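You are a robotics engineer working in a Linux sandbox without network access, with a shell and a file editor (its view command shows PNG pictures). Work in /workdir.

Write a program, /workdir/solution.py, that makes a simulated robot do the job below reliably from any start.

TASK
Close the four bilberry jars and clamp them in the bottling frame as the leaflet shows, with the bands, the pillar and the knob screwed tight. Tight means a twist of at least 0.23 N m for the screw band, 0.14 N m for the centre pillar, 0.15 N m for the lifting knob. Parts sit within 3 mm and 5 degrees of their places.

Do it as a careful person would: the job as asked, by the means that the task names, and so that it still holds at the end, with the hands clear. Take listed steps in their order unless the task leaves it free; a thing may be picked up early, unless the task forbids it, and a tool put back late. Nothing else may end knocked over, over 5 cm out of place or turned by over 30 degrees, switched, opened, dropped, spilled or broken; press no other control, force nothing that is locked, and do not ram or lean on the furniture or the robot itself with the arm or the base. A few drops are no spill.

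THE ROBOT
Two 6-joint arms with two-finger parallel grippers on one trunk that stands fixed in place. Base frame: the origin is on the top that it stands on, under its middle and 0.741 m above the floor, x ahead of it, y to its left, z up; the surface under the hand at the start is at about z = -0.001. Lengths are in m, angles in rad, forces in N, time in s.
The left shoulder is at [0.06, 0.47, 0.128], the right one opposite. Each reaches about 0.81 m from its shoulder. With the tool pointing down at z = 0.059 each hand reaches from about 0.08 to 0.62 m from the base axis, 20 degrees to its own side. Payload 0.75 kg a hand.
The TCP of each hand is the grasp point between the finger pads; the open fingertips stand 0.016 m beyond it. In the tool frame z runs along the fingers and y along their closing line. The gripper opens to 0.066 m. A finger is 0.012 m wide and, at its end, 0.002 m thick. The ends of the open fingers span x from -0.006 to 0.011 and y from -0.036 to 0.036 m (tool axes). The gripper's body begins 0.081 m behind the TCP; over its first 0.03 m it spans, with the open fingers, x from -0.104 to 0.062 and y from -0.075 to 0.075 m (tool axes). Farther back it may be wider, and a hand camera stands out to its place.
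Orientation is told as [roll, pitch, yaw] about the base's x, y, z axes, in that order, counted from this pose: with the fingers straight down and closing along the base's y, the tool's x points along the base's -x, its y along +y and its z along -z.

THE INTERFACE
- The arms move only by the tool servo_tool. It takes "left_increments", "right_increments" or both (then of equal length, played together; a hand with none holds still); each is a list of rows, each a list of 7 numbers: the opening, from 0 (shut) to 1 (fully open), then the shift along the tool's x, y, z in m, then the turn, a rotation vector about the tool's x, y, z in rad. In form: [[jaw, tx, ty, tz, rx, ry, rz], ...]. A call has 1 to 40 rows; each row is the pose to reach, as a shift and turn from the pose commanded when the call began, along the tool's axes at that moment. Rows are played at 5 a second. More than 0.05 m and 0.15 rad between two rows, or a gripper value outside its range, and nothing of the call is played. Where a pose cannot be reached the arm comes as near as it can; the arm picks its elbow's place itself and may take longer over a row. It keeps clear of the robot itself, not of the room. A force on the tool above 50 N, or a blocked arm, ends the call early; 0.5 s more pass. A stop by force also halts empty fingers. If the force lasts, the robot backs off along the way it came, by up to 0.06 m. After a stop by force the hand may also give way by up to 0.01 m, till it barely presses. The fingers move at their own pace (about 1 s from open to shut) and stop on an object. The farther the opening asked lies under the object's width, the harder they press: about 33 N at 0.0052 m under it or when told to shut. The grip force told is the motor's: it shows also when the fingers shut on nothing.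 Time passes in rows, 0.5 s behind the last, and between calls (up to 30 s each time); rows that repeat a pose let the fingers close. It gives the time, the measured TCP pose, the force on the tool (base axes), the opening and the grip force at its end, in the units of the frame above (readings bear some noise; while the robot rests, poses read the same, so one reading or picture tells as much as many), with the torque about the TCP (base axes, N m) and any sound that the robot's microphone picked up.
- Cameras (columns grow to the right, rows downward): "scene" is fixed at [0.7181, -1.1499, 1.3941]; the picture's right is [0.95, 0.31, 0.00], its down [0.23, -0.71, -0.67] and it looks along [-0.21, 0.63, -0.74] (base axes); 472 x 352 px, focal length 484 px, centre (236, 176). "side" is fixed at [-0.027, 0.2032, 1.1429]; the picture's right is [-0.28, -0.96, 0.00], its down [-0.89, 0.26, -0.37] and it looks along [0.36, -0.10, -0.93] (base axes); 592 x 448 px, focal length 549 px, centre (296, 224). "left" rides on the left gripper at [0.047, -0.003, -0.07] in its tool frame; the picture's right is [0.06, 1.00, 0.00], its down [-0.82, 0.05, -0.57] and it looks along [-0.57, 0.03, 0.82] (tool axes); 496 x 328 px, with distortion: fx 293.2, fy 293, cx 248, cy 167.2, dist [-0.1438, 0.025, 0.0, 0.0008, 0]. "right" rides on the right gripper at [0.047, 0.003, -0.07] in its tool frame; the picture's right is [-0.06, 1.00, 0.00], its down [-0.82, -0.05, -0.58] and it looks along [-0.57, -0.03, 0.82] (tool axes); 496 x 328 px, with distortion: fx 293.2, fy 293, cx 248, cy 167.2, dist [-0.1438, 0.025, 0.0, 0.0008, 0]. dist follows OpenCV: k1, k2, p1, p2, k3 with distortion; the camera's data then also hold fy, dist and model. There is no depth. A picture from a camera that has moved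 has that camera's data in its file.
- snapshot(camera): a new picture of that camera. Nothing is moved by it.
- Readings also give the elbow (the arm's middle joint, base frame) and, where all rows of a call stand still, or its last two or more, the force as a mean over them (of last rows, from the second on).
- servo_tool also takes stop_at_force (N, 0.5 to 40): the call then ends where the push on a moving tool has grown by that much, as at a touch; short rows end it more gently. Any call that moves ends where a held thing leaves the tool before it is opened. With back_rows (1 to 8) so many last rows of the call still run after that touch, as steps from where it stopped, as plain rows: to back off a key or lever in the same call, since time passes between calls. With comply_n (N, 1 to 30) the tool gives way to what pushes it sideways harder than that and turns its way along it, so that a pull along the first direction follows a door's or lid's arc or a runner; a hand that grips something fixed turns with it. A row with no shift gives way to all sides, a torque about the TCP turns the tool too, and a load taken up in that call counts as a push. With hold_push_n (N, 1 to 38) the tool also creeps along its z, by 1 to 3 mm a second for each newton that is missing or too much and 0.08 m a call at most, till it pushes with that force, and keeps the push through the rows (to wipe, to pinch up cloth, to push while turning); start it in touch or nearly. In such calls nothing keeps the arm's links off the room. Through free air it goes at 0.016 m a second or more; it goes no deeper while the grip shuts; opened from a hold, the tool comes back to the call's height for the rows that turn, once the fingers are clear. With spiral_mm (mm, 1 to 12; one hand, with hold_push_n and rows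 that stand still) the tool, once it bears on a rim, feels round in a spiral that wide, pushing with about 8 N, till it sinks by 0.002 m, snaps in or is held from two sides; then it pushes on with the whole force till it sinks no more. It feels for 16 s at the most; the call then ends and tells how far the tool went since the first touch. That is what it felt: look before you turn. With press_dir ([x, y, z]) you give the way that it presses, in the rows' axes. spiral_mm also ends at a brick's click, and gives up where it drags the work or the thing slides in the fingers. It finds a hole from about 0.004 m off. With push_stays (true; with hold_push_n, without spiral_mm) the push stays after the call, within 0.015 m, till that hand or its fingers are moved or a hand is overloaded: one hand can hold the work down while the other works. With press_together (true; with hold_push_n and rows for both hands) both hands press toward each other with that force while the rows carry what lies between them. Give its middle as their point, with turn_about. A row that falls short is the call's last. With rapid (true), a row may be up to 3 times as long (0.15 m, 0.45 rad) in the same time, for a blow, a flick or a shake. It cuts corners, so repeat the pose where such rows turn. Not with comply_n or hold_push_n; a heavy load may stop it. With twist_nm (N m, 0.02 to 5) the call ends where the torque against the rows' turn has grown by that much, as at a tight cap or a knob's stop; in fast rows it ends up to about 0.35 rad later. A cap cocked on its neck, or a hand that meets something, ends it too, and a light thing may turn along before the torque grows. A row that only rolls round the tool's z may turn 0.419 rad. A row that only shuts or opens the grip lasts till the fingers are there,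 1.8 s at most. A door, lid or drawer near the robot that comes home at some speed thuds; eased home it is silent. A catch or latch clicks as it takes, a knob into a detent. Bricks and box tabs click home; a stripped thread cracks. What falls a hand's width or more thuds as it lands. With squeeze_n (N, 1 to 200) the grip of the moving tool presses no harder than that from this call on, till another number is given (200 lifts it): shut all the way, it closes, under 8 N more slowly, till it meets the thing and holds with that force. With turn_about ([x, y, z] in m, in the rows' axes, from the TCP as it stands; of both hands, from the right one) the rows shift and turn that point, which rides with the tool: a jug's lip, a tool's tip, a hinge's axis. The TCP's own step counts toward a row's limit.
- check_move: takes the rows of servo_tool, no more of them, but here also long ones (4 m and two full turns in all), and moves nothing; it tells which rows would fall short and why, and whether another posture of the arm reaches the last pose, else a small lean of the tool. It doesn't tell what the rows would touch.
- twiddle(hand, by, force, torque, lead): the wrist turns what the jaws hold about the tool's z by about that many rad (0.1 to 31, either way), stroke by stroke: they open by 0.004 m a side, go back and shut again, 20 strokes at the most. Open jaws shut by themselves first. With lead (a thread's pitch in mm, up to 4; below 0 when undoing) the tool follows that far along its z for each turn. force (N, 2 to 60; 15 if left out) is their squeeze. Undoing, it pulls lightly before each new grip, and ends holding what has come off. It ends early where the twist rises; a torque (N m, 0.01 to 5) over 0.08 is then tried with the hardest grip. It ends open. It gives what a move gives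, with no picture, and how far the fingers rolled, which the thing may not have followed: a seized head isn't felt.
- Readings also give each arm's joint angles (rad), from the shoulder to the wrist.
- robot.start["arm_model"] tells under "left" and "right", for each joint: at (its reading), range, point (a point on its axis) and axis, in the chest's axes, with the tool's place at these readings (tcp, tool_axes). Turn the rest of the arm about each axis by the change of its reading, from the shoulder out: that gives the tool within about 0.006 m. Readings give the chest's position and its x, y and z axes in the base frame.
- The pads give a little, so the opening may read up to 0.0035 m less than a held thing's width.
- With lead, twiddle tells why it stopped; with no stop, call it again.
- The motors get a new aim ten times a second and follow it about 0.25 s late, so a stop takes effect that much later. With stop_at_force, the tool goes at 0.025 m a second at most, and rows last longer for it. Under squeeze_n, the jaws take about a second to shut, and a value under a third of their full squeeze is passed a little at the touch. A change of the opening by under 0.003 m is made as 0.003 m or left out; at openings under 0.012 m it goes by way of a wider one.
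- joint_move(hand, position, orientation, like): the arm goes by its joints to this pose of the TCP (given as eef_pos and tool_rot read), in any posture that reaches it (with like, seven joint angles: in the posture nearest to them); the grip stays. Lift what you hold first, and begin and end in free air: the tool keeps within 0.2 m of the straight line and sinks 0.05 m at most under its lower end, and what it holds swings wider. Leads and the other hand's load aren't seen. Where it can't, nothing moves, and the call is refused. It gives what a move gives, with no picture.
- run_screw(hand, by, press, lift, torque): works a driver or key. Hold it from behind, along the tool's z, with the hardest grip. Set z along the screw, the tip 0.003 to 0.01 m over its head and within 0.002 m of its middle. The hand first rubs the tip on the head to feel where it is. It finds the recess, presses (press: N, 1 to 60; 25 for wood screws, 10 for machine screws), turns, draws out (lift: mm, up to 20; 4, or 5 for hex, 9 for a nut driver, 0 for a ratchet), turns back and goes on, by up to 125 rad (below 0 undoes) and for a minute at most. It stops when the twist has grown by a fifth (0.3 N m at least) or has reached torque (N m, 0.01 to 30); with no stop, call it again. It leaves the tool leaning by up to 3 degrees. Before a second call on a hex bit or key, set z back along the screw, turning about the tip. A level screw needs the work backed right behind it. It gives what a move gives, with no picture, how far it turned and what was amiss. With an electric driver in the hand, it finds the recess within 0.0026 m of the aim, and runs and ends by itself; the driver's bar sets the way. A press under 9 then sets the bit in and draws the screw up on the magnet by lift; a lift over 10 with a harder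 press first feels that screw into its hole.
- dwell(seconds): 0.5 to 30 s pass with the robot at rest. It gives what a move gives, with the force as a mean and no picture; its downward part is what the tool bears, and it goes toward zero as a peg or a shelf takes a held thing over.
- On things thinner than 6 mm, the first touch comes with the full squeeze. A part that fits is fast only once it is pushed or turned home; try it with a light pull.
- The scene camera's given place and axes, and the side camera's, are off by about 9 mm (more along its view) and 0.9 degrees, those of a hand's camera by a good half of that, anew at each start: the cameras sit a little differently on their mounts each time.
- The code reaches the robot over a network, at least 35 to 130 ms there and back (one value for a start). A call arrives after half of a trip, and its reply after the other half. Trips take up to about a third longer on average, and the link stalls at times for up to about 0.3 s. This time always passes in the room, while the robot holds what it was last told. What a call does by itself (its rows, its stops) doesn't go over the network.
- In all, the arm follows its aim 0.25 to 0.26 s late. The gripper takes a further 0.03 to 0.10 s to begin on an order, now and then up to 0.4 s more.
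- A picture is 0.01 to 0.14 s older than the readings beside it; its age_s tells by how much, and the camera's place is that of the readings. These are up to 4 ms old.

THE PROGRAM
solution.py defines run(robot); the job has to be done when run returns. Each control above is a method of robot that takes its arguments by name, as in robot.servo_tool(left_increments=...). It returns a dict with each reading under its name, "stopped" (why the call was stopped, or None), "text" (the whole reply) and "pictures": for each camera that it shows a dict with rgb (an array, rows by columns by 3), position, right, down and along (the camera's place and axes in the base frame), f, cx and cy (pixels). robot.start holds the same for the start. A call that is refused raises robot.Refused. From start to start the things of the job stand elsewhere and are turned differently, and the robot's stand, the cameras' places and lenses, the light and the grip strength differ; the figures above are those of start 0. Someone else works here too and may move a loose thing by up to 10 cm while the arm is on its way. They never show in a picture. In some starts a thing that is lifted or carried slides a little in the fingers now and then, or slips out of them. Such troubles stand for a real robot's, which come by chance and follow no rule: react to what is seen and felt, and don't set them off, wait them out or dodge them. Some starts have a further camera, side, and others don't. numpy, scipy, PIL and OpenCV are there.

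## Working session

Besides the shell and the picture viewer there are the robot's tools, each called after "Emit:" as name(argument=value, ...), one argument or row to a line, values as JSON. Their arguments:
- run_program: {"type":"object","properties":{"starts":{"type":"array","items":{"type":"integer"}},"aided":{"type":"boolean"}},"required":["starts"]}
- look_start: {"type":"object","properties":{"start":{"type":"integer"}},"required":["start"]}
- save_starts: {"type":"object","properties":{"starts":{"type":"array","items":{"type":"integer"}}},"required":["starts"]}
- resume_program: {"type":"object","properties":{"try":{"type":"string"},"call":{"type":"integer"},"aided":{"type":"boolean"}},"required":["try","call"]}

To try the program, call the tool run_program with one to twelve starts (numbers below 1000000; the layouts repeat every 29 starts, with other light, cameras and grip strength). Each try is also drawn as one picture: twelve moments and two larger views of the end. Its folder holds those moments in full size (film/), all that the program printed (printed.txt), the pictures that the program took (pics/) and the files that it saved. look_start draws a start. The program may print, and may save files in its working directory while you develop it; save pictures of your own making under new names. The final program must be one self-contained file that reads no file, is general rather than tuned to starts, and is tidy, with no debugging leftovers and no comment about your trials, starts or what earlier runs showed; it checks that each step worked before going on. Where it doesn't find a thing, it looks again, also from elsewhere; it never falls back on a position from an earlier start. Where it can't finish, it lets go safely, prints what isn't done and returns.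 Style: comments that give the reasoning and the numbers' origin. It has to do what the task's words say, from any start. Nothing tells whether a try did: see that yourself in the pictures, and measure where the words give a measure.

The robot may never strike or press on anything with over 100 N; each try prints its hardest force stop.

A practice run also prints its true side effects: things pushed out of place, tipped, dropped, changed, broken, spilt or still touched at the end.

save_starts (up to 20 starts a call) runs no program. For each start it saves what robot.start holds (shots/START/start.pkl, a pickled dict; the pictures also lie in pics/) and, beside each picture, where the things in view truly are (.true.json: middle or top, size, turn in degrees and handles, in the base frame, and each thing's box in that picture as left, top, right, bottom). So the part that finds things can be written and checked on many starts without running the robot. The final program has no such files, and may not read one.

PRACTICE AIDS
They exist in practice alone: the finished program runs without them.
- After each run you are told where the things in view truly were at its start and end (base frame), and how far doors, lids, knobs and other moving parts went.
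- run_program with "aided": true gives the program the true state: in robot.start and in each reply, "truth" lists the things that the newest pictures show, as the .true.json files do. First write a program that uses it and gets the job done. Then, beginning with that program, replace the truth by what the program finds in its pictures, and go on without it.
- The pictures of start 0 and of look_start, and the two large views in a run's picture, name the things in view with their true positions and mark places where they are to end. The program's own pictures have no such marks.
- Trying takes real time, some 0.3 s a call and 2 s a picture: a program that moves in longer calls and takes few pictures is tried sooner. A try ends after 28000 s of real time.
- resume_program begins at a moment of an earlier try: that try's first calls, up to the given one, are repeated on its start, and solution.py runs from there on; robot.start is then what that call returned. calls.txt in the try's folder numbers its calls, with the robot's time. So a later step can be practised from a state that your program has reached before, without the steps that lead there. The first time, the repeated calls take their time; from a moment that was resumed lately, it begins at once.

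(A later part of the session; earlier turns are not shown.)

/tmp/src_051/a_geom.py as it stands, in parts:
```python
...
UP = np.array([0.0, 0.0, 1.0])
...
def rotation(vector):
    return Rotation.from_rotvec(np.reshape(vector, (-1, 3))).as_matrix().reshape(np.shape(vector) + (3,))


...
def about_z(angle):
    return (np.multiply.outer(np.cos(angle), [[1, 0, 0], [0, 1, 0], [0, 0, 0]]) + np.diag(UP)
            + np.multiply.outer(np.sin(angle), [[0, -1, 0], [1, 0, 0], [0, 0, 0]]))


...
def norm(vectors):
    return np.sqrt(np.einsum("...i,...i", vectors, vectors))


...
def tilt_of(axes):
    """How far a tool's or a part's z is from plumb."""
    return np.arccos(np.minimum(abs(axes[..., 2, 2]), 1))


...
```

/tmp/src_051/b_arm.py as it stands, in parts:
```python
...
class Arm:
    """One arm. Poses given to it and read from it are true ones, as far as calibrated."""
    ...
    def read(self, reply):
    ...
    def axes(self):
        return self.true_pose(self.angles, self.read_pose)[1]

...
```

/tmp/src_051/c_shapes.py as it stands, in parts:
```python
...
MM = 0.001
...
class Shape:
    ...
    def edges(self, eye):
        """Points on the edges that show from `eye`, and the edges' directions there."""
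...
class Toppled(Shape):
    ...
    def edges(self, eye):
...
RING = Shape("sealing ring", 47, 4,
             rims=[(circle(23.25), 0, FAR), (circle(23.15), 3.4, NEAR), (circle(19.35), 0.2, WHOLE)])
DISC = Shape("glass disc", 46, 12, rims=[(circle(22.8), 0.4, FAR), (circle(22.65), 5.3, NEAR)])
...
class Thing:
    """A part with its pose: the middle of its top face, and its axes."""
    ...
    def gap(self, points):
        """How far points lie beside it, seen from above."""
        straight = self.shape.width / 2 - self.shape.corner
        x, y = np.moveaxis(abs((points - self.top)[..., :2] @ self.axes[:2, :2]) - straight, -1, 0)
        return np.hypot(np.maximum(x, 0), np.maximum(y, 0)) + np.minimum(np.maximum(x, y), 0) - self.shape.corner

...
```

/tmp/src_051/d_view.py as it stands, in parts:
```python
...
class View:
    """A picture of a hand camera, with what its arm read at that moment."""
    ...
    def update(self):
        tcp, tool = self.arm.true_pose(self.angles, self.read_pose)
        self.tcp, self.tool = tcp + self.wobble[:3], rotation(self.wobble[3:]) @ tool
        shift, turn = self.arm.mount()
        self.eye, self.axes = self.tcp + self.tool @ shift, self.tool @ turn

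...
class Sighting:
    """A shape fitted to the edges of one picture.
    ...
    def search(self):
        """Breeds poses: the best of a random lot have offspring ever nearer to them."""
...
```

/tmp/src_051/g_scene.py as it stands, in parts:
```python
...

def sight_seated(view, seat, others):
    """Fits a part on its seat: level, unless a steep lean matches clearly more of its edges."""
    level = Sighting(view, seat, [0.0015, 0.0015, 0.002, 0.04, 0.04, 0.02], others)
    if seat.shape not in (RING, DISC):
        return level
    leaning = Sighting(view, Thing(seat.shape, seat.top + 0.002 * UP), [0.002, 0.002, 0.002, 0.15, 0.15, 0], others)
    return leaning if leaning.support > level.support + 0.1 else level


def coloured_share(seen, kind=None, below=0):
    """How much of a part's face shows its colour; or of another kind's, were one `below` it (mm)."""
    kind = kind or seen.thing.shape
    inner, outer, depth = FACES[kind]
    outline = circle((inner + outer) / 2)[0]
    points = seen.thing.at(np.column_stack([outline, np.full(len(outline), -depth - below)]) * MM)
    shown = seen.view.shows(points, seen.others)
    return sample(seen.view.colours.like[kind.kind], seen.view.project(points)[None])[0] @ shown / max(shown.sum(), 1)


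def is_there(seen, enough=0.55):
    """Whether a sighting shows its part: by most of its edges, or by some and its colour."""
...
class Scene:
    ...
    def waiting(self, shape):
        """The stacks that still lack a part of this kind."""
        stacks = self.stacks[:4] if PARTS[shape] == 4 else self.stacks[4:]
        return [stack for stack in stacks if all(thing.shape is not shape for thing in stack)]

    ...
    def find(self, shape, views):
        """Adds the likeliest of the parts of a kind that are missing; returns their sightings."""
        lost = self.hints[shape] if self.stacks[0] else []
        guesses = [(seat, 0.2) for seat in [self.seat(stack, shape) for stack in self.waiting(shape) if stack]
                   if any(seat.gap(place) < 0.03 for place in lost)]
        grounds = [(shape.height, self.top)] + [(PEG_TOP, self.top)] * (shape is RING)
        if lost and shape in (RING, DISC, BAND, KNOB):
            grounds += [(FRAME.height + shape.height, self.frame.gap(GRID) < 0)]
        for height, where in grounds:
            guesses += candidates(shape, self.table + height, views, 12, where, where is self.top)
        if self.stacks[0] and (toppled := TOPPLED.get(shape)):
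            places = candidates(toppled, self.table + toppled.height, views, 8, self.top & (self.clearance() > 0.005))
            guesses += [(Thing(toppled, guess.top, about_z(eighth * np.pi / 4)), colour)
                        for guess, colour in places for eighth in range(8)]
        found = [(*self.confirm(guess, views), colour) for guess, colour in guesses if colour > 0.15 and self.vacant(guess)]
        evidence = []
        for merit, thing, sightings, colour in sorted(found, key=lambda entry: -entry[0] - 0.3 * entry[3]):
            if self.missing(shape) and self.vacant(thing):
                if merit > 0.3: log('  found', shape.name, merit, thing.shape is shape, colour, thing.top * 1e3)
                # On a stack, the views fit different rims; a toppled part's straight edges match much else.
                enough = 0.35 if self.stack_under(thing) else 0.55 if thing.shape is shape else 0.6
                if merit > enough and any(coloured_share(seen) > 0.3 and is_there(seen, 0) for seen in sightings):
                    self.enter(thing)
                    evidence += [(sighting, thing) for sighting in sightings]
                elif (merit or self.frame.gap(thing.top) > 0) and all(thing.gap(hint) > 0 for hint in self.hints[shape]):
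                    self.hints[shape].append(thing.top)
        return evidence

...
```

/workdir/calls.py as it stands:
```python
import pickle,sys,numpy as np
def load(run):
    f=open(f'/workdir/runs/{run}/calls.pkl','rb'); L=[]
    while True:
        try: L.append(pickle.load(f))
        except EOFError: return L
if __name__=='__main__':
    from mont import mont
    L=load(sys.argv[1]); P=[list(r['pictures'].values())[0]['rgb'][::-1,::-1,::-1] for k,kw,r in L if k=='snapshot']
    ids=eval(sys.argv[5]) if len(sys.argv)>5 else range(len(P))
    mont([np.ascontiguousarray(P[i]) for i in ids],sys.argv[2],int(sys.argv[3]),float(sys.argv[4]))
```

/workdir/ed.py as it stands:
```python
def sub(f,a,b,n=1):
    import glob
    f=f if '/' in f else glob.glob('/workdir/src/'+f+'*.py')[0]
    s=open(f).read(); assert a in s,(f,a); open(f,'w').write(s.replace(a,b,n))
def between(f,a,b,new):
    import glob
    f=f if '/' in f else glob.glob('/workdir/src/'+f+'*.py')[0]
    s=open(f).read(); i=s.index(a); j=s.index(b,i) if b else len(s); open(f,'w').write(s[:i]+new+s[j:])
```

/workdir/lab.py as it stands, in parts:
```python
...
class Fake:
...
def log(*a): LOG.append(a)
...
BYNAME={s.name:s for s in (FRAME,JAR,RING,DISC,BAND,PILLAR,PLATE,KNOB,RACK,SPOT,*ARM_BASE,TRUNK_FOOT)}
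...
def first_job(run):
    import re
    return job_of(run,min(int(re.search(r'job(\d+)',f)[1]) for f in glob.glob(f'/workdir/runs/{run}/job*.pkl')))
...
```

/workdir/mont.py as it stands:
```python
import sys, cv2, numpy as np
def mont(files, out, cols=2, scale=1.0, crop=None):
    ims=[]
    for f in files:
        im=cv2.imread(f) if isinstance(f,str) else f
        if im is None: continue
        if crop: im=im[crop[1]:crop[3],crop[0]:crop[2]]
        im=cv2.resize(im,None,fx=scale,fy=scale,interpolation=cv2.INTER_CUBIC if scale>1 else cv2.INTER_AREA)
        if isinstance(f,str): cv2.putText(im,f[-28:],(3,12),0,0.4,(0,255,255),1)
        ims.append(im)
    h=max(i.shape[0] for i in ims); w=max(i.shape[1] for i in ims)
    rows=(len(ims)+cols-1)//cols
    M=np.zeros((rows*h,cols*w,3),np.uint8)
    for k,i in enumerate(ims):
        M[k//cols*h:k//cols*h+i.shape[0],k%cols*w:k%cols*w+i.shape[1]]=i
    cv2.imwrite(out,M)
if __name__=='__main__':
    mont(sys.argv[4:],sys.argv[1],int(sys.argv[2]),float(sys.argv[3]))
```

```bash
cd /workdir && sed -n 16,275p src/h_plan.py
```

```text
PADS = np.array([0.003, 0, TIP])  # midway between the fingertips, in the tool frame
# Points on the open hand: the fingers' tips, middles and roots, the camera, the body, which is
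# a cross of the fingers' rail and a long block, and the wrist.
HAND = np.array([(x, side * y, z) for side in (1, -1) for xs, y, z in
                 [((-6, 11), 36, 16), ((-14, 15), 49, -15), ((-24, 0, 24), 62, -48), ((47, 60), 20, -68),
                  ((-30, 0, 30), 75, -81), ((-35, 0, 35), 50, -81), (range(-118, 63, 30), 24, -81),
                  ((-30, 30), 75, -111), ((-104, 62), 24, -111), ((-30, 30), 30, -160), ((-30, 30), 30, -220)]
                 for x in xs]) * MM
CRUISE = 0.21  # the TCP's height on long ways: a carried jar then clears the others by 4 cm
YAWS = np.arange(24) * np.pi / 12
LEANS = np.array([-0.4, -0.3, -0.2, -0.1, 0, 0.05, 0.1, 0.2, 0.3, 0.4, 0.5, 0.6, 0.7, 0.8])
DETOUR = 8  # what a second grip is reckoned to cost, where a lean of 0.3 rad costs 1

Leg = namedtuple("Leg", "cost arm grip take put target")  # take and put are the tool's axes


def grip_place(part, grip, axes):
    """The TCP's place for gripping a part with these tool axes."""
    normal = part.axes[:, 2]
    across = unit(axes[..., 1] - np.multiply.outer(axes[..., 1] @ normal / normal[2], UP))
    return part.top - grip.touch * normal - grip.y * across - axes @ [grip.x, 0, TIP - grip.beyond]


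def first_look(scene, part, grip, axes):
    """Where the TCP halts before a loose part: above the jars, and back along the camera's line
    of sight to the fingertips, which lies 0.47 rad off the tool's axis."""
    tcp = grip_place(part, grip._replace(y=0), axes)
    rise = np.maximum(scene.table + 0.135 - tcp[..., 2:], 0.05)
    return tcp + rise * UP - np.minimum(rise * np.tan(0.47 + lean_of(axes))[..., None], 0.08) * ahead_of(axes)


def cruising(scene, arm, tcp, axes):
    """The place over a pose from which a long way starts, with the elbow well bent."""
    return arm.within_reach(tcp + np.maximum(scene.table + CRUISE - tcp[..., 2:], 0) * UP, axes, 0.55)


def tucked(arm, tcp, radius):
    """The place drawn in to a radius from the shoulder."""
    offset = (tcp - arm.links.shoulder) * [1, 1, 0]
    return tcp - unit(offset) * np.maximum(norm(offset) - radius, 0)[..., None]


def lookout(scene, seat, grip, axes):
    """Where the TCP halts before a seat: the camera sees past the held part, which clears the jars."""
    back = {JAR: 0.07, RING: 0.005, DISC: 0.07, PLATE: 0.03}.get(seat.shape, 0.1) + 0.06 * lean_of(axes)
    rise = max(scene.table + 0.12 - seat.foot[2], FITS[seat.shape].entry + 0.025)
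    beside = grip._replace(y=-grip.y / 2)
    return grip_place(seat, beside, axes) + rise * UP - ahead_of(axes) * back[..., None]


def crowding(scene, tcp, axes, but=(), hand=HAND):
    """A cost for each pose that grows as the hand comes nearer than 25 mm to anything."""
    points = tcp[..., None, :] + hand @ np.swapaxes(axes, -1, -2)
    cells = np.moveaxis((points - GRID[0, 0])[..., :2] / CELL, -1, 0)
    # The leaflet's stand, the one tall thing near the work, leans back by a quarter.
    room = ndimage.map_coordinates(scene.room, cells, order=1, mode="nearest") + 0.25 * points[..., 2]
    gaps = [room.min(-1), gap_to_trunk(points).min(-1) - 0.012]
    lowest = points[..., 2].reshape(-1, len(hand)).min(0)
    for thing in scene.things(but):
        upper = thing.top[2] + thing.shape.above
        if lowest.min() < upper + 0.025 and thing.gap(tcp).min() < 0.15:
            low = points[..., lowest < upper + 0.025, :]
            # The pillar is slim enough to pass between the hand's points, so it counts as thicker.
            gaps.append(np.maximum(thing.gap(low) - 0.008 * (thing.shape is PILLAR), low[..., 2] - upper).min(-1))
    return ((np.clip(0.025 - np.array(gaps), 0, 0.04) / 0.012) ** 4).sum(0)


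def grip_costs(scene, arm, part, grip, axes):
    """How awkward it is to hold a part at its place with each of these axes, and to lift it."""
    tcp, seated = grip_place(part, grip, axes), scene.frame.gap(part.top) < 0
    raised = tcp + (0.01 + seated * FITS[part.shape.kind].entry) * UP
    lifted = raised + 0.04 * UP
    halt = arm.within_reach((lookout if seated else first_look)(scene, part, grip, axes), axes)
    places = np.array([tcp, halt, cruising(scene, arm, tcp, axes), cruising(scene, arm, halt, axes)])
    possible = arm.reaches(places, axes).all(0) & (norm(arm.within_reach(raised, axes) - raised) < 1e-6)
    if part.top[0] < 0.06:  # from behind the post, the only way out is toward the shoulder
        places = np.array([*places, *(tucked(arm, places[2], radius) for radius in (0.58, 0.52, 0.46, 0.4))])
    angles = arm.angles_for(tcp, axes)
    but = [thing for thing in scene.things() if thing.gap(part.top) < 0]
    # A nearly straight elbow makes the height unsteady, by up to 3 mm.
    cost = (crowding(scene, places, axes, but).max(0) + norm(arm.within_reach(lifted, axes, 0.5) - lifted) / 0.01
            + (lean_of(axes) / (0.07 if grip is CRADLE else 0.3)) ** 2 + (lean_of(axes) < -0.01)
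            + (angles[..., 3] / 0.4) ** 2 + (angles[..., 5] / 2.2) ** 2 + (0.7 / np.maximum(angles[..., 2], 0.1)) ** 4)
    if part.askew:  # a wall is taken where it is highest, anything else where it is level
        cost += ((axes[..., :2, 1] @ unit(part.axes[:2, 2]) - np.sign(grip.y)) / 0.2) ** 2
    for pose in scene.barred:
        if norm(pose.top - part.top) < 0.02:
            cost += 30 * (np.linalg.norm(axes - pose.axes, axis=(-2, -1)) < 0.5)
    if seated and FITS[part.shape.kind].thread:  # the wrist's roll does the screwing, so its axis should stand plumb
        cost += (tilt_of(axes) / 0.02) ** 2
    return np.where(possible, cost, np.inf)


def grip_axes(part, by_flats=True):
    """The tool axes to choose from, by lean and yaw. What has flat sides is taken by two of them."""
    sides = part.shape.sides if by_flats else 0
    yaws = yaw_of(part.axes) + np.pi / 2 + np.arange(sides) * 2 * np.pi / sides if sides else YAWS
    return tool_axes(yaws, LEANS[:, None])


def best_legs(scene, arms, parts, grip, targets):
    """The easiest way to carry each part to each target. It stays level, so the tool keeps its lean."""
    def options(things, by_flats):
        choices = [grip_axes(thing, by_flats) for thing in things]
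        return [(thing, axes, np.array([grip_costs(scene, arm, thing, grip, axes) for arm in arms]))
                for thing, axes in zip(things, choices)]

    legs = []
    for (_, takes, take_costs), (target, puts, put_costs) in itertools.product(
            options(parts, True), options(targets, parts[0].shape is JAR)):
        costs = take_costs[..., :, None] + put_costs[..., None, :]
        arm, lean, take, put = np.unravel_index(costs.argmin(), costs.shape)
        legs.append(Leg(costs.min(), arms[arm], grip, takes[lean, take], puts[lean, put], target))
    return legs


def best_leg(scene, arms, part, grip, target):
    return best_legs(scene, arms, [part], grip, [target])[0]


def free_spots(scene, part, shape, margin=0.022):
    """Places on the bare table, between a part and the frame, where it could be laid down in this shape."""
    points = GRID[::6, ::6] + (scene.table + shape.height) * UP
    gaps = scene.clearance([part])[::6, ::6]
    points = points[gaps > min(shape.width / 2 + margin, gaps.max() - MM)]
    nearest = np.argsort(norm((points - (2 * scene.frame.top + part.top) / 3) * [0.6, 1, 0]))[:50]
    return [Thing(shape, point) for point in points[nearest]]


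def next_pair(scene, arms, shape):
    """Which part goes to which stack next, so that all of its kind go most easily.

    The hardest jar goes first, while the frame is still open; of the others the easiest does.
    What lies loose on the frame is in the way, and so goes before all.
    """
    parts, stacks = scene.lying(shape), scene.waiting(shape)
    parts = [part for part in parts if scene.frame.gap(part.top) < 0] or parts
    legs = best_legs(scene, arms, parts, GRIPS[shape], [scene.seat(stack, shape) for stack in stacks])
    costs = np.minimum([leg.cost for leg in legs], 100).reshape(len(parts), -1)
    pairs = sorted(zip(*linear_sum_assignment(costs)), key=lambda pair: costs[pair], reverse=shape is JAR)
    return parts[pairs[0][0]], stacks[pairs[0][1]]


def clearing(scene, arms, part):
    """Another loose part that hems this one in, and a leg that takes it into the open; or None."""
    def easiest(scene):
        return min(grip_costs(scene, arm, part, GRIPS[part.shape], grip_axes(part)).min() for arm in arms)

    for other in scene.loose:
        if other is not part and other.shape in PARTS and other.shape is not RING and other.gap(part.top) < 0.08:
            cleared = copy.copy(scene)
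            cleared.loose = [thing for thing in scene.loose if thing is not other]
            if easiest(cleared) + DETOUR < (cost := easiest(scene)):
                spots = free_spots(scene, other, other.shape, 0.07)
                leg = min(best_legs(scene, arms, [other], GRIPS[other.shape], spots), key=lambda leg: leg.cost)
                if leg.cost < cost:
                    return other, leg
    return None


def righting(scene, arms, part):
    """A leg that stands a toppled part up or, if it lies badly for that, lays it better.

    The hand takes it from its upper end and leans through a right angle. That is so divided
    that the gripper's block clears the table at the start, and its camera at the end.
    """
    def costs(arm, things, lean):
        return np.array([grip_costs(scene, arm, thing, GRIPS[thing.shape], tool_axes(yaws, lean)) for thing in things])

    yaws, back, ahead, legs = yaw_of(part.axes) + np.pi / 2 + YAWS, -0.68, np.pi / 2 - 0.68, []
    stands, beds = free_spots(scene, part, part.shape.kind), free_spots(scene, part, part.shape)
    standing = {arm: costs(arm, stands, ahead) for arm in arms}
    onward = DETOUR / 2 + np.min([costs(arm, beds, back) + standing[arm].min() for arm in arms], 0)
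    for arm in arms:
        options = [(0, back, ahead, stands, standing[arm])]
        for lean in (-0.3, 0, 0.2, 0.4, 0.6):
            laying = costs(arm, beds, lean)
            options += [(take, lean, lean, beds, laying + np.roll(onward, take, 1)) for take in (0, len(yaws) // 2)]
        for take, first, last, spots, puts in options:
            spot, put = np.unravel_index(puts.argmin(), puts.shape)
            legs.append(Leg(costs(arm, [part], first)[0, take] + puts.min(), arm, GRIPS[part.shape],
                            tool_axes(yaws[take], first), tool_axes(yaws[put], last), spots[spot]))
    return min(legs, key=lambda leg: leg.cost)


def detour(scene, arms, part, seat):
    """A leg to a handier place on the table, for a part that lies badly; or None.

    A ring goes on its jar only by its wall and from the bare table, for that grip is exact.
    """
    if part.shape is not part.shape.kind:
        if (leg := righting(scene, arms, part)).cost == np.inf:
            raise Trouble(f"the toppled {part.shape.name} is out of reach")
        return leg
    grip = GRIPS[part.shape]
    grips, direct = [grip], np.inf
    if part.askew:
        grips = [grip, grip._replace(y=-grip.y)]
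    elif part.shape is RING and abs(part.top[2] - scene.table - PEG_TOP) < 0.006:
        grips = [CRADLE]
    else:
        direct = best_leg(scene, arms, part, grip, seat).cost
    if direct < DETOUR:
        return None
    spots = free_spots(scene, part, part.shape)
    legs = [leg for first in dict.fromkeys(grips) for leg in best_legs(scene, arms, [part], first, spots)]
    # If no place is handy, one nearer to the seat will do for now.
    costs = [0.5 * leg.cost + min(onward.cost, 60 + 100 * norm(leg.target.top - seat.top))
             for leg, onward in zip(legs, itertools.cycle(best_legs(scene, arms, spots, grip, [seat])))]
    return legs[np.argmin(costs)] if min(costs) + DETOUR < direct else None


def way_to_table(scene, arm):
    """A leg that rids a hand of the part that it holds."""
    puts, legs = tool_axes(YAWS, lean_of(arm.held.axes.T)), []
    for spot in free_spots(scene, arm.tool.outside(arm.held), arm.held.shape):
        costs = grip_costs(scene, arm, spot, arm.grip, puts)
        spot.axes = about_z(YAWS[costs.argmin()])
        legs.append(Leg(costs.min(), arm, arm.grip, None, puts[costs.argmin()], spot))
    return min(legs, key=lambda leg: leg.cost)


def stroke_range(scene, arm, stack, planned):
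    """The wrist's rolls, round the present one, through which the hand can turn without a touch."""
    # A leaning hand cants the part by the lean times the angle turned; 0.03 rad is harmless.
    steps = np.arange(0, max(0.03 / max(tilt_of(planned), 0.005), 0.6), 0.05)
    hand, ends = HAND.copy(), []
    hand[HAND[:, 2] > -0.05, 1] -= np.sign(HAND[HAND[:, 2] > -0.05, 1]) * max(OPEN - arm.width - 0.012, 0) / 2
    for turns in (-steps, steps):
        rolls, axes = arm.angles[5] + turns, arm.axes @ about_z(turns)
        crowded = crowding(scene, arm.tcp, axes, stack, hand)
        free = (crowded < crowded[0] + 2) & (rolls > arm.links.low[5] + 0.1) & (rolls < arm.links.high[5] - 0.45)
        ends.append(rolls[max(np.cumprod(free).sum() - 1, 0)])
    return min(ends[0], ends[1] - 1.1), ends[1]


def route(scene, arm, tcp, axes):
    """Up, round the shoulder and down. Where something is in the way, the hand keeps nearer to
    the shoulder, or does its turning on the spot: first, last, or in the open."""
    def cost(way):
        places, tools = (np.array(column) for column in zip(*way))
        return crowding(scene, places, tools, hand=hand).max() + 100 * (~arm.reaches(places, tools)).any()

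    tcp, hand, ways = arm.within_reach(tcp, axes), HAND, []
    if arm.held and arm.held.shape is PLATE:
        hand = np.vstack([HAND, arm.held.at(PLATE.edges(UP)[0][::4])])
    first, last = (cruising(scene, arm, arm.tcp, arm.axes), arm.axes), (cruising(scene, arm, tcp, axes), axes)
    in_the_open = arm.polar_pose(1.0, 0.3, scene.table + CRUISE)[0]
    for radius, turning in itertools.product((1, 0.42, 0.32, 0.22), range(4)):
        leave, arrive = ((tucked(arm, place, radius), tool) for place, tool in (first, last))
        spots = [[], [leave[0]], [arrive[0]], [in_the_open]][turning]
        stops = [first, leave, *((spot, pose[1]) for spot in spots for pose in (first, last)), arrive, last]
        way = [(arm.within_reach(*pose, 0.55), pose[1]) for pair in itertools.pairwise(stops) for pose in arm.arc(*pair)]
        ways.append((cost(way), way))
        if ways[-1][0] < cost([first, last]) + 1:
            break
    way = min(ways, key=lambda entry: entry[0] + 0.02 * len(entry[1]))[1]
    return between((arm.tcp, arm.axes), first, 0.025, 1) + way + between(last, (tcp, axes), 0.025, 1)
```

```bash
cd /workdir && sed -n '/^class View/,$p' src/d_view.py; sed -n '/^def later_views/,/^def [a-z_]*(.*):$/p' lab.py | head -20; grep -n "^def " lab.py | tail -12; sed -n '/^def laid/,$p' lab.py | head -30
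```

```text
class View:
    """A picture of a hand camera, with what its arm read at that moment."""

    def __init__(self, arm, picture):
        self.arm, self.angles, self.read_pose, self.width = arm, arm.angles, arm.read_pose, arm.width
        # The lens data count from a pixel's corner, arrays from its middle.
        self.lens = np.array([[picture["f"], 0, picture["cx"] - 0.5],
                              [0, picture.get("fy", picture["f"]), picture["cy"] - 0.5], [0, 0, 1]])
        self.distortion = np.array(picture.get("dist", np.zeros(5)), float)
        self.image = cv2.GaussianBlur(np.asarray(picture["rgb"], np.float32), (0, 0), 0.7)
        slopes = [cv2.Sobel(self.image, cv2.CV_32F, *order, scale=1 / 8) for order in ((1, 0), (0, 1))]
        squares = (slopes[0] + 1j * slopes[1]) ** 2
        power = abs(squares).sum(2)
        # Twice the angle of each edge's normal, as a vector whose length is 1 on the crest of a
        # clear edge and falls to 0 beside it and in the grain, which the median power measures.
        doubled = squares.sum(2) / (cv2.dilate(power, np.ones((3, 3))) + 6 * np.median(power))
        self.grooves = np.dstack([doubled.real, doubled.imag]).astype(np.float32)
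        self.wobble = np.zeros(6)  # what the calibration leaves of this one pose's error
        self.update()

    def colours(self):
        return Colours(self, self.arm.table_tint)

    def update(self):
        tcp, tool = self.arm.true_pose(self.angles, self.read_pose)
        self.tcp, self.tool = tcp + self.wobble[:3], rotation(self.wobble[3:]) @ tool
        shift, turn = self.arm.mount()
        self.eye, self.axes = self.tcp + self.tool @ shift, self.tool @ turn

    def project(self, points):
        local = (points - self.eye) @ self.axes
        x, y = np.moveaxis(np.clip(local[..., :2] / np.maximum(local[..., 2:], 1e-3), -1.6, 1.6), -1, 0)
        k1, k2, p1, p2, k3 = self.distortion
        r2 = x * x + y * y
        radial = 1 + r2 * (k1 + r2 * (k2 + r2 * k3)) + 2 * (p1 * y + p2 * x)
        return np.stack([x * radial + p2 * r2, y * radial + p1 * r2], -1) * np.diag(self.lens)[:2] + self.lens[:2, 2]

    def rays(self, pixels):
        """Lines of sight in the camera's axes."""
        flat = cv2.undistortPointsIter(pixels.reshape(-1, 1, 2), self.lens, self.distortion, None, None,
                                       (cv2.TERM_CRITERIA_COUNT, 20, 0))
        return unit(np.column_stack([flat[:, 0], np.ones(len(flat))]))

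    def covers(self, points):
        pixels = self.project(points)
        return ((pixels > 3) & (pixels < np.array(self.image.shape[1::-1]) - 4)).all(-1)

    def shows(self, points, others=()):
        """Whether points lie in the picture, and neither behind a finger nor behind `others`."""
        shown = self.covers(points)
        local, eye = (points - self.tcp) @ self.tool, self.arm.mount()[0]
        sight = unit(local - eye)
        for side, outline in zip((1, -1), Fingers(self.width).outlines - eye):
            outward = side * unit(np.cross(outline[:-1], outline[1:]))
            shown &= (sight @ outward.T > 0.012).any(-1) | (side * local[..., 1] < self.width / 2 - MM)
        for other in others:
            shown &= ~other.hides(points, self.eye)
        return shown

    def normals(self, points, tangents):
        """The pixels of edge points, and the edges' normals in the picture."""
        pixels = self.project(points)
        return pixels, unit(self.project(points + 1e-4 * tangents) - pixels)[..., ::-1] * [1, -1]

    def edges_near(self, pixels, normals, window):
        """For each point the best edge on its normal within `window` pixels, and its clearness."""
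        steps = np.arange(-window - 1, window + 1.1, 0.5)
        line, along = pixels[:, None] + steps[:, None] * normals[:, None], normals[:, None, ::-1] * [1, -1]
        colours = np.mean([sample(self.image, line + k * along) for k in (-1.2, 0, 1.2)], 0)
        slope = norm(colours[:, 2:] - colours[:, :-2])
        before, here, after = slope[:, :-2], slope[:, 1:-1], slope[:, 2:]
        clear = np.maximum(agreement(sample(self.grooves, line[:, 2:-2]), normals[:, None]), 0)
        clear *= (here >= before) & (here > after)
        pick = np.arange(len(line)), (clear * here**0.3 * np.exp(-(steps[2:-2] / window) ** 2)).argmax(1)
        summit = 0.25 * (before - after)[pick] / np.minimum((before - 2 * here + after)[pick], -1e-6)
        return pixels + (steps[2:-2][pick[1]] + np.clip(summit, -0.5, 0.5))[:, None] * normals, clear[pick]


def agreement(grooves, normals):
    """1 on a clear edge with this normal, -1 on one across it, 0 on a plain."""
    x, y = np.moveaxis(normals, -1, 0)
    return grooves[..., 0] * (x * x - y * y) + grooves[..., 1] * 2 * x * y


class Sighting:
    """A shape fitted to the edges of one picture.

    `spread` tells how far the guess may be off: shifts and turns, along `axes`. The result is
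    `thing`; `seen` is the share of its edges in view, `support` the share of those found.
    """

    def __init__(self, view, guess, spread, others=(), axes=np.eye(3)):
        self.view, self.guess, self.others = view, guess, others
        self.freedom = np.kron(np.eye(2), axes) * spread
        self.thing, self.support = guess, 0.0
        self.trace(guess)
        if len(self.points) > 15:
            self.settle(self.search())

    def trace(self, thing):
        points, tangents = thing.shape.edges((self.view.eye - thing.top) @ thing.axes)
        own = isinstance(thing.shape, Fingers)
        shown = self.view.covers(thing.at(points)) if own else self.view.shows(thing.at(points), self.others)
        self.points, self.tangents, self.seen = points[shown], tangents[shown], shown.mean()

    def search(self):
        """Breeds poses: the best of a random lot have offspring ever nearer to them."""
        view, guess, random = self.view, self.guess, np.random.default_rng(0)
        reach = norm(self.freedom[:3]).max() * view.lens[0, 0] / norm(guess.top - view.eye)
        lot = random.normal(size=(1200, 6))
        lot[0] = 0
        for step in (0.45, 0.25, 0.12, 0.06, 0.02, 0):
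            grooves = cv2.GaussianBlur(view.grooves, (0, 0), np.clip(reach * step / 4, 0.5, 4))
            twists, every = lot @ self.freedom.T, 1 + len(self.points) // 90
            turns = np.swapaxes(rotation(twists[:, 3:]) @ guess.axes, 1, 2)
            pixels, normals = view.normals(guess.top + twists[:, None, :3] + self.points[::every] @ turns,
                                           self.tangents[::every] @ turns)
            match = agreement(sample(grooves, pixels), normals).mean(1)
            best = lot[np.argsort(-match * np.exp(-0.01 * (lot**2).sum(1)))[:20]]
            lot = np.vstack([best, np.repeat(best, 20, 0) + step * random.normal(size=(400, 6))])
            # Round edges outvote the faint ones that tell a jar's turn, so that is tried anew.
            lot[20::3, 5] = random.normal(size=134)
        return best[0]

    def settle(self, state):
        """Least squares on the nearest edges, with ever less patience for strays."""
        for window in (4, 3, 2, 1.5, 1.5):
            self.thing = self.guess.moved(self.freedom @ state)
            self.trace(self.thing)
            if len(self.points) < 8:
                return
            pixels, normals = self.view.normals(self.thing.at(self.points), self.tangents @ self.thing.axes.T)
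            found, self.clear = self.view.edges_near(pixels, normals, window)
            # Each edge is kept as the plane through it and the camera.
            self.planes = unit(np.cross(self.view.rays(found), self.view.rays(found + normals[:, ::-1] * [1, -1])))
            for _ in range(3):
                misses, slopes, weights = self.equations(self.thing, window / 4)
                slopes = slopes @ self.freedom
                state = state - np.linalg.solve((slopes.T * weights) @ slopes + np.eye(6),
                                                (slopes.T * weights) @ misses + state)
                self.thing = self.guess.moved(self.freedom @ state)
        self.support = np.mean((abs(misses) < 0.9) & (self.clear > 0.25))

    def equations(self, thing, patience):
        """How far each edge is missed (pixels), how that changes as the thing moves, and weights."""
        offsets, planes = self.points @ thing.axes.T, self.planes @ self.view.axes.T
        sight = thing.top + offsets - self.view.eye
        planes = planes * (self.view.lens[0, 0] / norm(sight))[:, None]
        misses = (planes * sight).sum(1)
        # Neighbouring points err alike, so four of them count as one.
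        weights = self.clear / (1 + (misses / patience) ** 2) / (4 * EDGE_NOISE**2)
        return misses, np.hstack([planes, np.cross(offsets, planes)]), weights


def later_views(run,call,n=3,job=None):
    job=job_of(run,job or call); arms,V=views_of(run); L=load(run); ids=[i for i,l in enumerate(L) if l[0]=='snapshot']
    for a,b in zip(arms,job.arms): a.errors=b.errors; a.table_tint=b.table_tint
    for v,i in zip(V,ids): v.update(); v.call=i
    return job,[v for v in V if v.call>call][:n]
BYNAME.update({k.name+'~':s for k,s in TOPPLED.items()})
def laid(only=''):
192:def radii(v,t,others=(),sp=None):
198:def show(*a): pass
200:def surveyed(run):
209:def rows_of(L,i,name):
215:def job_of(run,call):
219:def stock(run):
236:def sets():
242:def later_views(run,call,n=3,job=None):
248:def laid(only=''):
256:def survey_of(run):
264:def first_job(run):
268:def hand_gaps(sc,part,grip,axes):
def laid(only=''):
    for run,call,name,top,yaw,vs in pickle.load(open('/tmp/laid2.pkl','rb')):
        if only not in name: continue
        job=job_of(run,call); sc=job.scene; V=[]; sc.loose=[t for t in sc.loose if norm(t.top-top)>.003]
        for n,r,p in vs:
            a=job.arms[n=='right']; a.read(r); V.append(View(a,p)); V[-1].rgb=p['rgb']
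        yield run,sc,V,Thing(TOPPLED[BYNAME[name]],top,about_z(yaw))

def survey_of(run):
    L,j=pickle.load(open(f'/tmp/sv_{run}.pkl','rb')); job=job_of(run,j); V=[]
    for k,kw,r in L[1:]:
        if k=='snapshot': v=View(job.arms[kw['camera']=='right'],r['pictures'][kw['camera']]); v.rgb=r['pictures'][kw['camera']]['rgb']; V.append(v)
        elif 'left_eef_pos' in r:
            for a in job.arms: a.read(r)
    return job.scene,job.arms,V
SV=sorted(f[8:-4] for f in glob.glob('/tmp/sv_*.pkl'))
def first_job(run):
    import re
    return job_of(run,min(int(re.search(r'job(\d+)',f)[1]) for f in glob.glob(f'/workdir/runs/{run}/job*.pkl')))
LAY={int(d.split('start')[1])%29:d.split('/')[-1] for d in sorted(glob.glob('/workdir/runs/04[34579]_*')+glob.glob('/workdir/runs/05*_*')) if glob.glob(d+'/job*.pkl')}
def hand_gaps(sc,part,grip,axes):
    tcp=grip_place(part,grip,axes); P=tcp+HAND@axes.T; cells=((P-GRID[0,0])[:,:2]/CELL).T
    G=[((ndimage.map_coordinates(sc.room,cells,order=1,mode='nearest')+.25*P[:,2]).min(),'room'),(gap_to_trunk(P).min(),'trunk')]
    G+=[(np.maximum(t.gap(P),P[:,2]-t.top[2]-t.shape.above).min(),t.shape.name.split()[-1]+'*'*(t in sc.loose)) for t in sc.things() if t.gap(part.top)>=0]
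    return ' '.join('%s%.0f'%(n,g*1e3) for g,n in sorted(G)[:3] if g<.013)
Scene.barred=[]
```

```bash
cd /workdir && cat > /tmp/a.py <<'E'
from lab import *
import re,random
S=[]
for d in sorted(glob.glob('runs/04[3459]_*')+glob.glob('runs/05[01]_*')):
    f=open(d+'/seen/all.pkl','rb'); E=[]
    while True:
        try: E.append(pickle.load(f))
        except EOFError: break
    L=load(d[5:]); log_=open(d+'/log.txt').read().split('\n')
    try: job=first_job(d[5:])
    except Exception as e: print(d,e); continue
    for e in E:
        if e['txt']=='set' and e['shape'] in('sealing ring','glass disc'):
            l=[l for l in log_ if l.startswith('%3d'%e['call']) and 'RESULT' in l][0]
            off=np.array([float(x) for x in re.search(r'\[(.*?)\]',l)[1].split()])*MM
            m=re.search(r'TRUE off (\d+) top (-?\d+) tilt (\d+)',l)
            e.update(run=d[5:],seat=e['top']-off,true=tuple(map(int,m.groups())) if m else None,pic=L[e['call']][2]['pictures'][e['arm']],tint=job.arms[e['arm']=='right'].table_tint,start={k:v for k,v in L[0][2].items() if k!='pictures'})
            e['start']['pictures']={n:{k:v for k,v in L[0][2]['pictures'][n].items() if k!='rgb'} for n in('left','right')}
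            S.append(e)
pickle.dump(S,open('/tmp/seated.pkl','wb')); print(len(S))
E
time python3 - < /tmp/a.py; cat >> lab.py <<'E'
def seated(only):
    for e in pickle.load(open('/tmp/seated.pkl','rb')):
        t=e['true']; e['bad']=t is None or t[0]>2 or min(t[2],180-t[2])>(3 if 'ring' in e['shape'] else 7)
        if not only(e): continue
        a=Arm(Fake(e['start']),e['arm']); a.errors=e['errors']; a.angles=e['angles']; a.read_pose=e['read_pose']; a.width=e['width']; a.table_tint=e['tint']
        v=View(a,e['pic']); v.rgb=e['pic']['rgb']
        yield e,v,Thing(BYNAME[e['shape']],e['seat']),[Thing(BYNAME[n],t,x) for n,t,x in e['others']]
E
cat > /tmp/a.py <<'E'
from lab import *
np.set_printoptions(precision=1)
def hang(v,seat,o):
    out=[]
    for side in about_z(np.arange(6)*np.pi/3)[...,0]:
        out.append(Sighting(v,Thing(seat.shape,seat.top+0.007*side+MM*UP,rotation(0.25*np.cross(UP,side))),[.003,.003,.0015,.12,.12,0],o))
    return max(out,key=lambda s:s.support)
def d(s,seat): return 'sup %.2f col %.2f off %4.1f z %4.1f tilt %4.1f |'%(s.support,coloured_share(s),norm((s.thing.top-seat.top)[:2])*1e3,(s.thing.top-seat.top)[2]*1e3,np.degrees(tilt_of(s.thing.axes)))
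for e,v,seat,o in seated(lambda e:'ring' in e['shape'] and (e['bad'] and (not e['true'] or e['true'][0]>3) or e['support']<.72)):
    t=time.time(); h=hang(v,seat,o); t=time.time()-t
    print(e['run'].replace('start',''),e['call'],e['true'],d(sight_seated(v,seat,o),seat),d(h,seat))
print(t)
E
time python3 - < /tmp/a.py
```

```text
609
043_81 351 (6, 7, 11) sup 0.96 col 1.00 off  4.9 z -0.4 tilt 10.5 | sup 0.96 col 1.00 off  5.0 z -0.1 tilt 11.2 |
043_81 353 (6, 7, 11) sup 0.91 col 1.00 off  5.2 z  0.1 tilt 11.1 | sup 0.92 col 1.00 off  5.3 z  0.0 tilt 11.1 |
044_94 339 (4, 6, 6) sup 0.95 col 1.00 off  4.8 z  1.2 tilt  5.6 | sup 0.94 col 1.00 off  4.9 z  1.3 tilt  6.3 |
044_94 341 (4, 6, 6) sup 0.99 col 1.00 off  4.6 z  0.6 tilt  5.7 | sup 0.97 col 1.00 off  4.6 z  0.5 tilt  6.1 |
045_123 228 (5, 7, 9) sup 0.86 col 1.00 off  6.4 z -0.3 tilt  8.8 | sup 0.87 col 1.00 off  6.4 z -0.3 tilt  9.1 |
045_123 230 (5, 7, 9) sup 0.69 col 1.00 off  5.7 z -2.3 tilt  5.0 | sup 0.82 col 1.00 off  6.2 z -0.5 tilt  9.3 |
045_128 399 (4, 8, 10) sup 0.60 col 0.81 off  4.0 z  1.7 tilt  2.2 | sup 0.94 col 1.00 off  5.8 z  0.1 tilt  9.5 |
045_128 401 (4, 8, 10) sup 0.99 col 1.00 off  5.6 z  0.4 tilt  9.6 | sup 0.99 col 1.00 off  5.6 z  0.2 tilt  9.5 |
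045_138 421 None sup 0.52 col 0.00 off  1.9 z -4.6 tilt  2.7 | sup 0.60 col 0.00 off  4.3 z -1.9 tilt 13.9 |
045_138 423 None sup 0.62 col 0.00 off  1.3 z -5.0 tilt  2.3 | sup 0.58 col 0.00 off  1.6 z -0.9 tilt 10.1 |
051_227 343 None sup 0.60 col 0.00 off  0.5 z -4.1 tilt  5.2 | sup 0.63 col 0.00 off  6.9 z  1.7 tilt  6.2 |
051_227 345 None sup 0.60 col 0.00 off  2.1 z -3.2 tilt  2.5 | sup 0.60 col 0.00 off  6.2 z -0.6 tilt 19.1 |
051_228 344 (8, 8, 14) sup 0.53 col 0.58 off  3.8 z  0.2 tilt  1.7 | sup 0.91 col 1.00 off  8.4 z -0.3 tilt 14.4 |
051_228 541 (6, 7, 9) sup 0.97 col 1.00 off  5.4 z  1.0 tilt 10.5 | sup 0.97 col 1.00 off  5.5 z  0.7 tilt 10.3 |
051_228 543 (6, 7, 9) sup 0.94 col 1.00 off  6.4 z  0.4 tilt 10.4 | sup 0.96 col 1.00 off  6.8 z -0.3 tilt 10.1 |
051_228 557 (5, 8, 11) sup 0.92 col 1.00 off  6.6 z  0.4 tilt 12.2 | sup 0.92 col 1.00 off  6.7 z  0.3 tilt 12.2 |
051_228 559 (5, 8, 11) sup 0.60 col 0.61 off  3.5 z  2.3 tilt  0.4 | sup 0.92 col 1.00 off  7.9 z -0.4 tilt 12.0 |
051_240 436 (9, 10, 17) sup 0.60 col 0.69 off  3.5 z -4.3 tilt  2.1 | sup 0.88 col 1.00 off  9.6 z -0.3 tilt 16.8 |
051_240 602 (7, 9, 14) sup 0.83 col 1.00 off  7.2 z  0.5 tilt 10.4 | sup 0.82 col 1.00 off  7.2 z  0.4 tilt 11.0 |
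051_240 604 (7, 9, 14) sup 0.96 col 1.00 off  6.7 z -1.1 tilt 14.7 | sup 0.96 col 1.00 off  6.8 z -0.8 tilt 13.9 |
051_240 624 (11, 11, 19) sup 0.45 col 0.23 off  3.7 z -1.4 tilt  2.2 | sup 0.85 col 1.00 off 11.0 z -0.8 tilt 14.0 |
051_240 626 (11, 11, 19) sup 0.58 col 0.69 off  4.7 z -5.3 tilt  2.8 | sup 0.91 col 1.00 off 11.2 z -1.5 tilt 18.2 |
0.17723536491394043
real	0m23.340s
user	0m7.244s
sys	0m2.329s

real	0m5.749s
user	0m5.585s
sys	0m0.315s
```

```bash
cd /workdir && cat ed.py | head -20; cat > /tmp/e.py <<'E'
from ed import *
between('g','def sight_seated','def coloured_share','''def ways_to_lie(seat):
    """A seat and, for a ring, the poses in which it hangs on the jar's lip: off to a side, and down there."""
    sides = about_z(np.arange(6 * (seat.shape is RING)) * np.pi / 3)[..., 0]
    return [seat] + [Thing(RING, seat.top + 0.007 * side, rotation(0.25 * np.cross(UP, side))) for side in sides]


def sight_seated(view, seat, others):
    """Fits a part on its seat: level, unless a steep lean matches clearly more of its edges."""
    level = Sighting(view, seat, [0.0015, 0.0015, 0.002, 0.04, 0.04, 0.02], others)
    if seat.shape not in (RING, DISC):
        return level
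    leaning = max((Sighting(view, guess, [0.0025, 0.0025, 0.002, 0.15, 0.15, 0], others)
                   for guess in ways_to_lie(Thing(seat.shape, seat.top + 0.002 * UP))), key=lambda seen: seen.support)
    return leaning if leaning.support > level.support + 0.1 else level


''')
sub('g','''        guesses = [(seat, 0.2) for seat in [self.seat(stack, shape) for stack in self.waiting(shape) if stack]
                   if any(seat.gap(place) < 0.03 for place in lost)]''','''        seats = [self.seat(stack, shape) for stack in self.waiting(shape) if stack]
        guesses = [(guess, 0.2) for seat in seats if any(seat.gap(place) < 0.03 for place in lost) for guess in ways_to_lie(seat)]''')
E
python3 - < /tmp/e.py; sed -n '/^def ways_to_lie/,/^def coloured_share/p' src/g_scene.py | tail -8; cat > /tmp/a.py <<'E'
from lab import *
np.set_printoptions(precision=2)
def d(s,seat): return 'sup %.2f col %.2f off %4.1f z %4.1f tilt %4.1f |'%(s.support,coloured_share(s),norm((s.thing.top-seat.top)[:2])*1e3,(s.thing.top-seat.top)[2]*1e3,np.degrees(tilt_of(s.thing.axes)))
G={RING:[],DISC:[]}
for e,v,seat,o in seated(lambda e:True):
    s=sight_seated(v,seat,o); off=s.thing.top-seat.top; ti=norm(s.thing.axes[:2,2])
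    ok=is_there(s) and ti<(.12 if seat.shape is DISC else .052) and norm(off[:2])<.005 and off[2]<.003
    if not e['bad']: G[seat.shape].append([s.support,coloured_share(s),norm(off[:2])*1e3,off[2]*1e3,np.degrees(ti)])
    if ok==e['bad'] or (e['bad'] and s.support<.8): print(e['run'].replace('start',''),e['call'],e['shape'],e['true'],ok,d(s,seat))
for k in G: print(k.name,len(G[k])); print(np.percentile(G[k],[0,2,50,98,100],axis=0).T)
E
time python3 - < /tmp/a.py
```

```text
def sub(f,a,b,n=1):
    import glob
    f=f if '/' in f else glob.glob('/workdir/src/'+f+'*.py')[0]
    s=open(f).read(); assert a in s,(f,a); open(f,'w').write(s.replace(a,b,n))
def between(f,a,b,new):
    import glob
    f=f if '/' in f else glob.glob('/workdir/src/'+f+'*.py')[0]
    s=open(f).read(); i=s.index(a); j=s.index(b,i) if b else len(s); open(f,'w').write(s[:i]+new+s[j:])
    if seat.shape not in (RING, DISC):
        return level
    leaning = max((Sighting(view, guess, [0.0025, 0.0025, 0.002, 0.15, 0.15, 0], others)
                   for guess in ways_to_lie(Thing(seat.shape, seat.top + 0.002 * UP))), key=lambda seen: seen.support)
    return leaning if leaning.support > level.support + 0.1 else level


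def coloured_share(seen, kind=None, below=0):
043_66 554 glass disc (2, 16, 15) False sup 0.79 col 0.67 off  1.1 z  1.0 tilt 14.4 |
043_66 556 glass disc (2, 16, 15) False sup 0.76 col 0.68 off  0.8 z  0.9 tilt 13.8 |
043_86 497 glass disc (0, 6, 0) False sup 0.97 col 0.56 off  5.2 z  0.3 tilt  1.9 |
045_138 421 sealing ring None False sup 0.52 col 0.00 off  1.9 z -4.6 tilt  2.7 |
045_138 423 sealing ring None False sup 0.62 col 0.00 off  1.3 z -5.0 tilt  2.3 |
049_212 545 glass disc (1, 6, 0) False sup 1.00 col 0.93 off  3.3 z  0.9 tilt  7.6 |
050_225 458 glass disc (1, 6, 0) False sup 0.89 col 0.32 off  2.5 z  0.1 tilt  8.3 |
051_227 226 sealing ring (0, 0, 0) False sup 0.79 col 0.00 off  1.0 z -0.5 tilt  1.4 |
051_227 343 sealing ring None False sup 0.60 col 0.00 off  0.5 z -4.1 tilt  5.2 |
051_227 345 sealing ring None False sup 0.60 col 0.00 off  2.1 z -3.2 tilt  2.5 |
051_228 516 glass disc (2, 26, 27) False sup 0.55 col 0.65 off  5.7 z -0.4 tilt 14.5 |
051_228 518 glass disc (2, 26, 27) False sup 0.74 col 0.62 off  4.8 z  4.4 tilt 22.7 |
051_240 578 glass disc (3, 20, 11) False sup 0.76 col 0.95 off  3.0 z  5.5 tilt 11.4 |
sealing ring 282
[[ 0.74  0.79  0.94  0.99  1.  ]
 [ 0.    0.77  1.    1.    1.  ]
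 [ 0.19  0.23  0.98  2.24  2.93]
 [-2.37 -2.07 -1.08 -0.46  0.04]
 [ 0.11  0.18  0.63  1.46  2.42]]
glass disc 281
[[ 0.71  0.78  0.92  1.    1.  ]
 [ 0.    0.    0.74  1.    1.  ]
 [ 0.04  0.16  1.17  3.33  5.23]
 [-4.65 -4.35 -1.78  0.29  1.59]
 [ 0.07  0.15  0.89  5.27  8.28]]
real	1m32.670s
user	1m28.669s
sys	0m4.188s
```

```bash
cd /workdir && cat > /tmp/a.py <<'E'
import glob,re
for d in sorted(glob.glob('runs/050_*')):
    o=[];cur=[]
    for l in open(d+'/log.txt'):
        if '=====' in l:
            if len(cur)>1: o.append('>'.join(cur))
            cur=[]; ring='ring' in l
        if ' shut ' in l and ring: cur.append('%.1f'%(float(l.split()[-2])*1e3))
    print(d[-3:],*o)
E
python3 - < /tmp/a.py; awk '$1>=543 && $1<=600' runs/051_start228/log.txt | grep -E "=====|shut|lower|TROUBLE|SEE.*take|RESULT" | cut -c1-150 | head -40
```

```text
215
216
217 3.1>4.4
218 3.5>4.1
219 3.7>4.1
220 3.3>4.3 3.0>4.0 3.6>4.3
221 3.3>3.9 3.0>4.2 3.6>4.2
222 3.5>4.2 3.5>4.2 3.7>4.2
223 3.7>0.7
224 3.0>4.3
225 3.0>4.5 3.0>4.3 3.2>4.3
226 3.4>4.2 3.6>4.2
543   RESULT sealing ring [ 6.22 -1.59  0.42] tilt 10.4 sup 0.94 | TRUE off 6 top 7 tilt 9 fr -89 [358.  54.]
543 TROUBLE the sealing ring sits askew
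543 ===== sealing ring left lean 0 cost 0.2765 [304.13 104.54  86.66] [158.    62.     0.23]
545 SEE 103 take sealing ring sup 0.85 seen 0.53 d [0.05 1.14 0.87] [0. 0. 0.]
547 SEE 104 take sealing ring sup 0.88 seen 0.53 d [-0.12 -0.34 -0.2 ] [0. 0. 0.]
549     lower 6.701 1.102 0
551   shut [ 0.31  0.09 -1.59] [-3.  7. -4.] 0 0.2
551 TROUBLE the fingers did not close properly on the sealing ring
557   RESULT sealing ring [ 6.41 -1.62  0.36] tilt 12.2 sup 0.91 | TRUE off 5 top 8 tilt 11 fr -89 [358.  54.]
559   RESULT sealing ring [2.88 1.93 2.26] tilt 0.4 sup 0.63 | TRUE off 5 top 8 tilt 11 fr -89 [358.  54.]
559 TROUBLE the sealing ring sits askew
559 ===== sealing ring left lean 0 cost 0.2535 [305.44 105.11  85.91] [158.    62.     0.23]
561 SEE 109 take sealing ring sup 0.85 seen 0.59 d [-0.21  1.1   0.61] [0. 0. 0.]
563 SEE 110 take sealing ring sup 0.97 seen 0.51 d [0.06 0.05 0.  ] [0. 0. 0.]
566     lower 6.586 1.289 0
567     lower 1.289 -0.308 0
569   shut [-0.4   0.48  0.31] [ 1. -2. -0.] 0.0046 16.1
574     lower 7.583 0.4429 0.122
575     lower 2.5 -1.052 1.438
576     lower 2.5 -1.257 4.191
580 ===== sealing ring left lean 0 cost 0.1333 [158.    62.     0.23] [297.24 106.93  86.71]
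582 SEE 111 take sealing ring sup 0.91 seen 1.00 d [2.5  0.58 1.41] [0. 0. 0.]
584 SEE 112 take sealing ring sup 0.86 seen 0.74 d [-0.05 -0.14  0.26] [0. 0. 0.]
587     lower 6.806 1.215 0
588     lower 2.5 0.5184 2.391
590   shut [-0.94 -0.04 -0.51] [ 1. -0.  0.] 0.0044 15.7
600     lower 7.653 1.178 0
```

```bash
cd /workdir && cat > /tmp/a.py <<'E'
import glob,re
num=lambda s:[float(x) for x in re.findall(r'-?\d+\.?\d*',s)]
for d in sorted(glob.glob('runs/04[3-9]_*')+glob.glob('runs/05*_*')):
    on=False
    for l in open(d+'/log.txt'):
        if 'RESULT' in l: res=l.split('TRUE')[1].split('fr')[0]
        if '=====' in l: on='ring' in l and num(l.split('[')[1])[2]>60
        if ' shut ' in l and on: print(d[5:],l.strip(),res)
E
python3 - < /tmp/a.py
```

```text
043_start66 280   shut [-0.1  -0.3   2.96] [ 0.  1. -0.] 0.0035 16.5  off 2 top 5 tilt 5 
044_start94 351   shut [ 1.45 -0.99  6.88] [ 0.  0. -0.] 0.0074 26.3  off 4 top 6 tilt 6 
044_start94 367   shut [ 2.5  -0.76  8.06] [1. 1. 1.] 0.0078 18.8  off 4 top 6 tilt 6 
044_start94 383   shut [ 1.1  -0.09  8.23] [8. 8. 5.] 0.0072 25.7  off 4 top 6 tilt 6 
044_start94 399   shut [ 1.11 -0.58  6.67] [3. 5. 0.] 0.007 25.7  off 4 top 6 tilt 6 
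045_start123 241   shut [1.11 0.26 1.26] [-1.  0. -0.] 0.004 16.2  off 5 top 7 tilt 9 
045_start125 403   shut [-0.03  0.08 -0.82] [ 1. -2.  0.] 0.0032 16.6  off 2 top 5 tilt 5 
045_start128 411   shut [-0.03 -0.69  1.94] [ 0.  1. -0.] 0.004 17  off 4 top 8 tilt 10 
049_start211 237   shut [-1.06 -0.97 -0.97] [ 1. -1.  1.] 0.0042 16.9  off 3 top 5 tilt 5 
049_start211 342   shut [ 0.47 -0.99 -0.04] [ 1. -1. -0.] 0.0039 17.5  off 2 top 4 tilt 5 
050_start216 403   shut [-0.71 -0.62 -2.36] [-1.  4. -0.] 0.0039 14.5  off 2 top 5 tilt 5 
050_start218 251   shut [-0.64  0.02 -1.11] [-2.  1.  0.] 0.0038 15  off 2 top 6 tilt 5 
050_start222 234   shut [-0.15 -0.48 -0.83] [1. 0. 0.] 0.0035 16.2  off 2 top 5 tilt 5 
050_start222 241   shut [ 0.31 -0.38 -0.48] [-2. -3.  0.] 0.0042 15.7  off 2 top 5 tilt 5 
050_start223 379   shut [-0.39 -0.23 -0.21] [ 0.  0. -0.] 0.0037 17.1  off 2 top 4 tilt 5 
050_start223 385   shut [ 0.43 -0.47 -0.51] [-1.  3. -1.] 0.0007 0  off 2 top 4 tilt 5 
050_start223 398   shut [-0.38 -0.75  0.42] [ 3. -4.  0.] 0.0058 16.6  off 2 top 4 tilt 5 
051_start228 551   shut [ 0.31  0.09 -1.59] [-3.  7. -4.] 0 0.2  off 6 top 7 tilt 9 
051_start228 569   shut [-0.4   0.48  0.31] [ 1. -2. -0.] 0.0046 16.1  off 5 top 8 tilt 11 
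051_start229 295   shut [ 0.82 -1.03 -0.52] [2. 2. 0.] 0.003 16.1  off 2 top 5 tilt 5 
051_start240 618   shut [ 0.31  2.06 -3.2 ] [-2.  1. -1.] 0 1.6  off 7 top 9 tilt 14 
```

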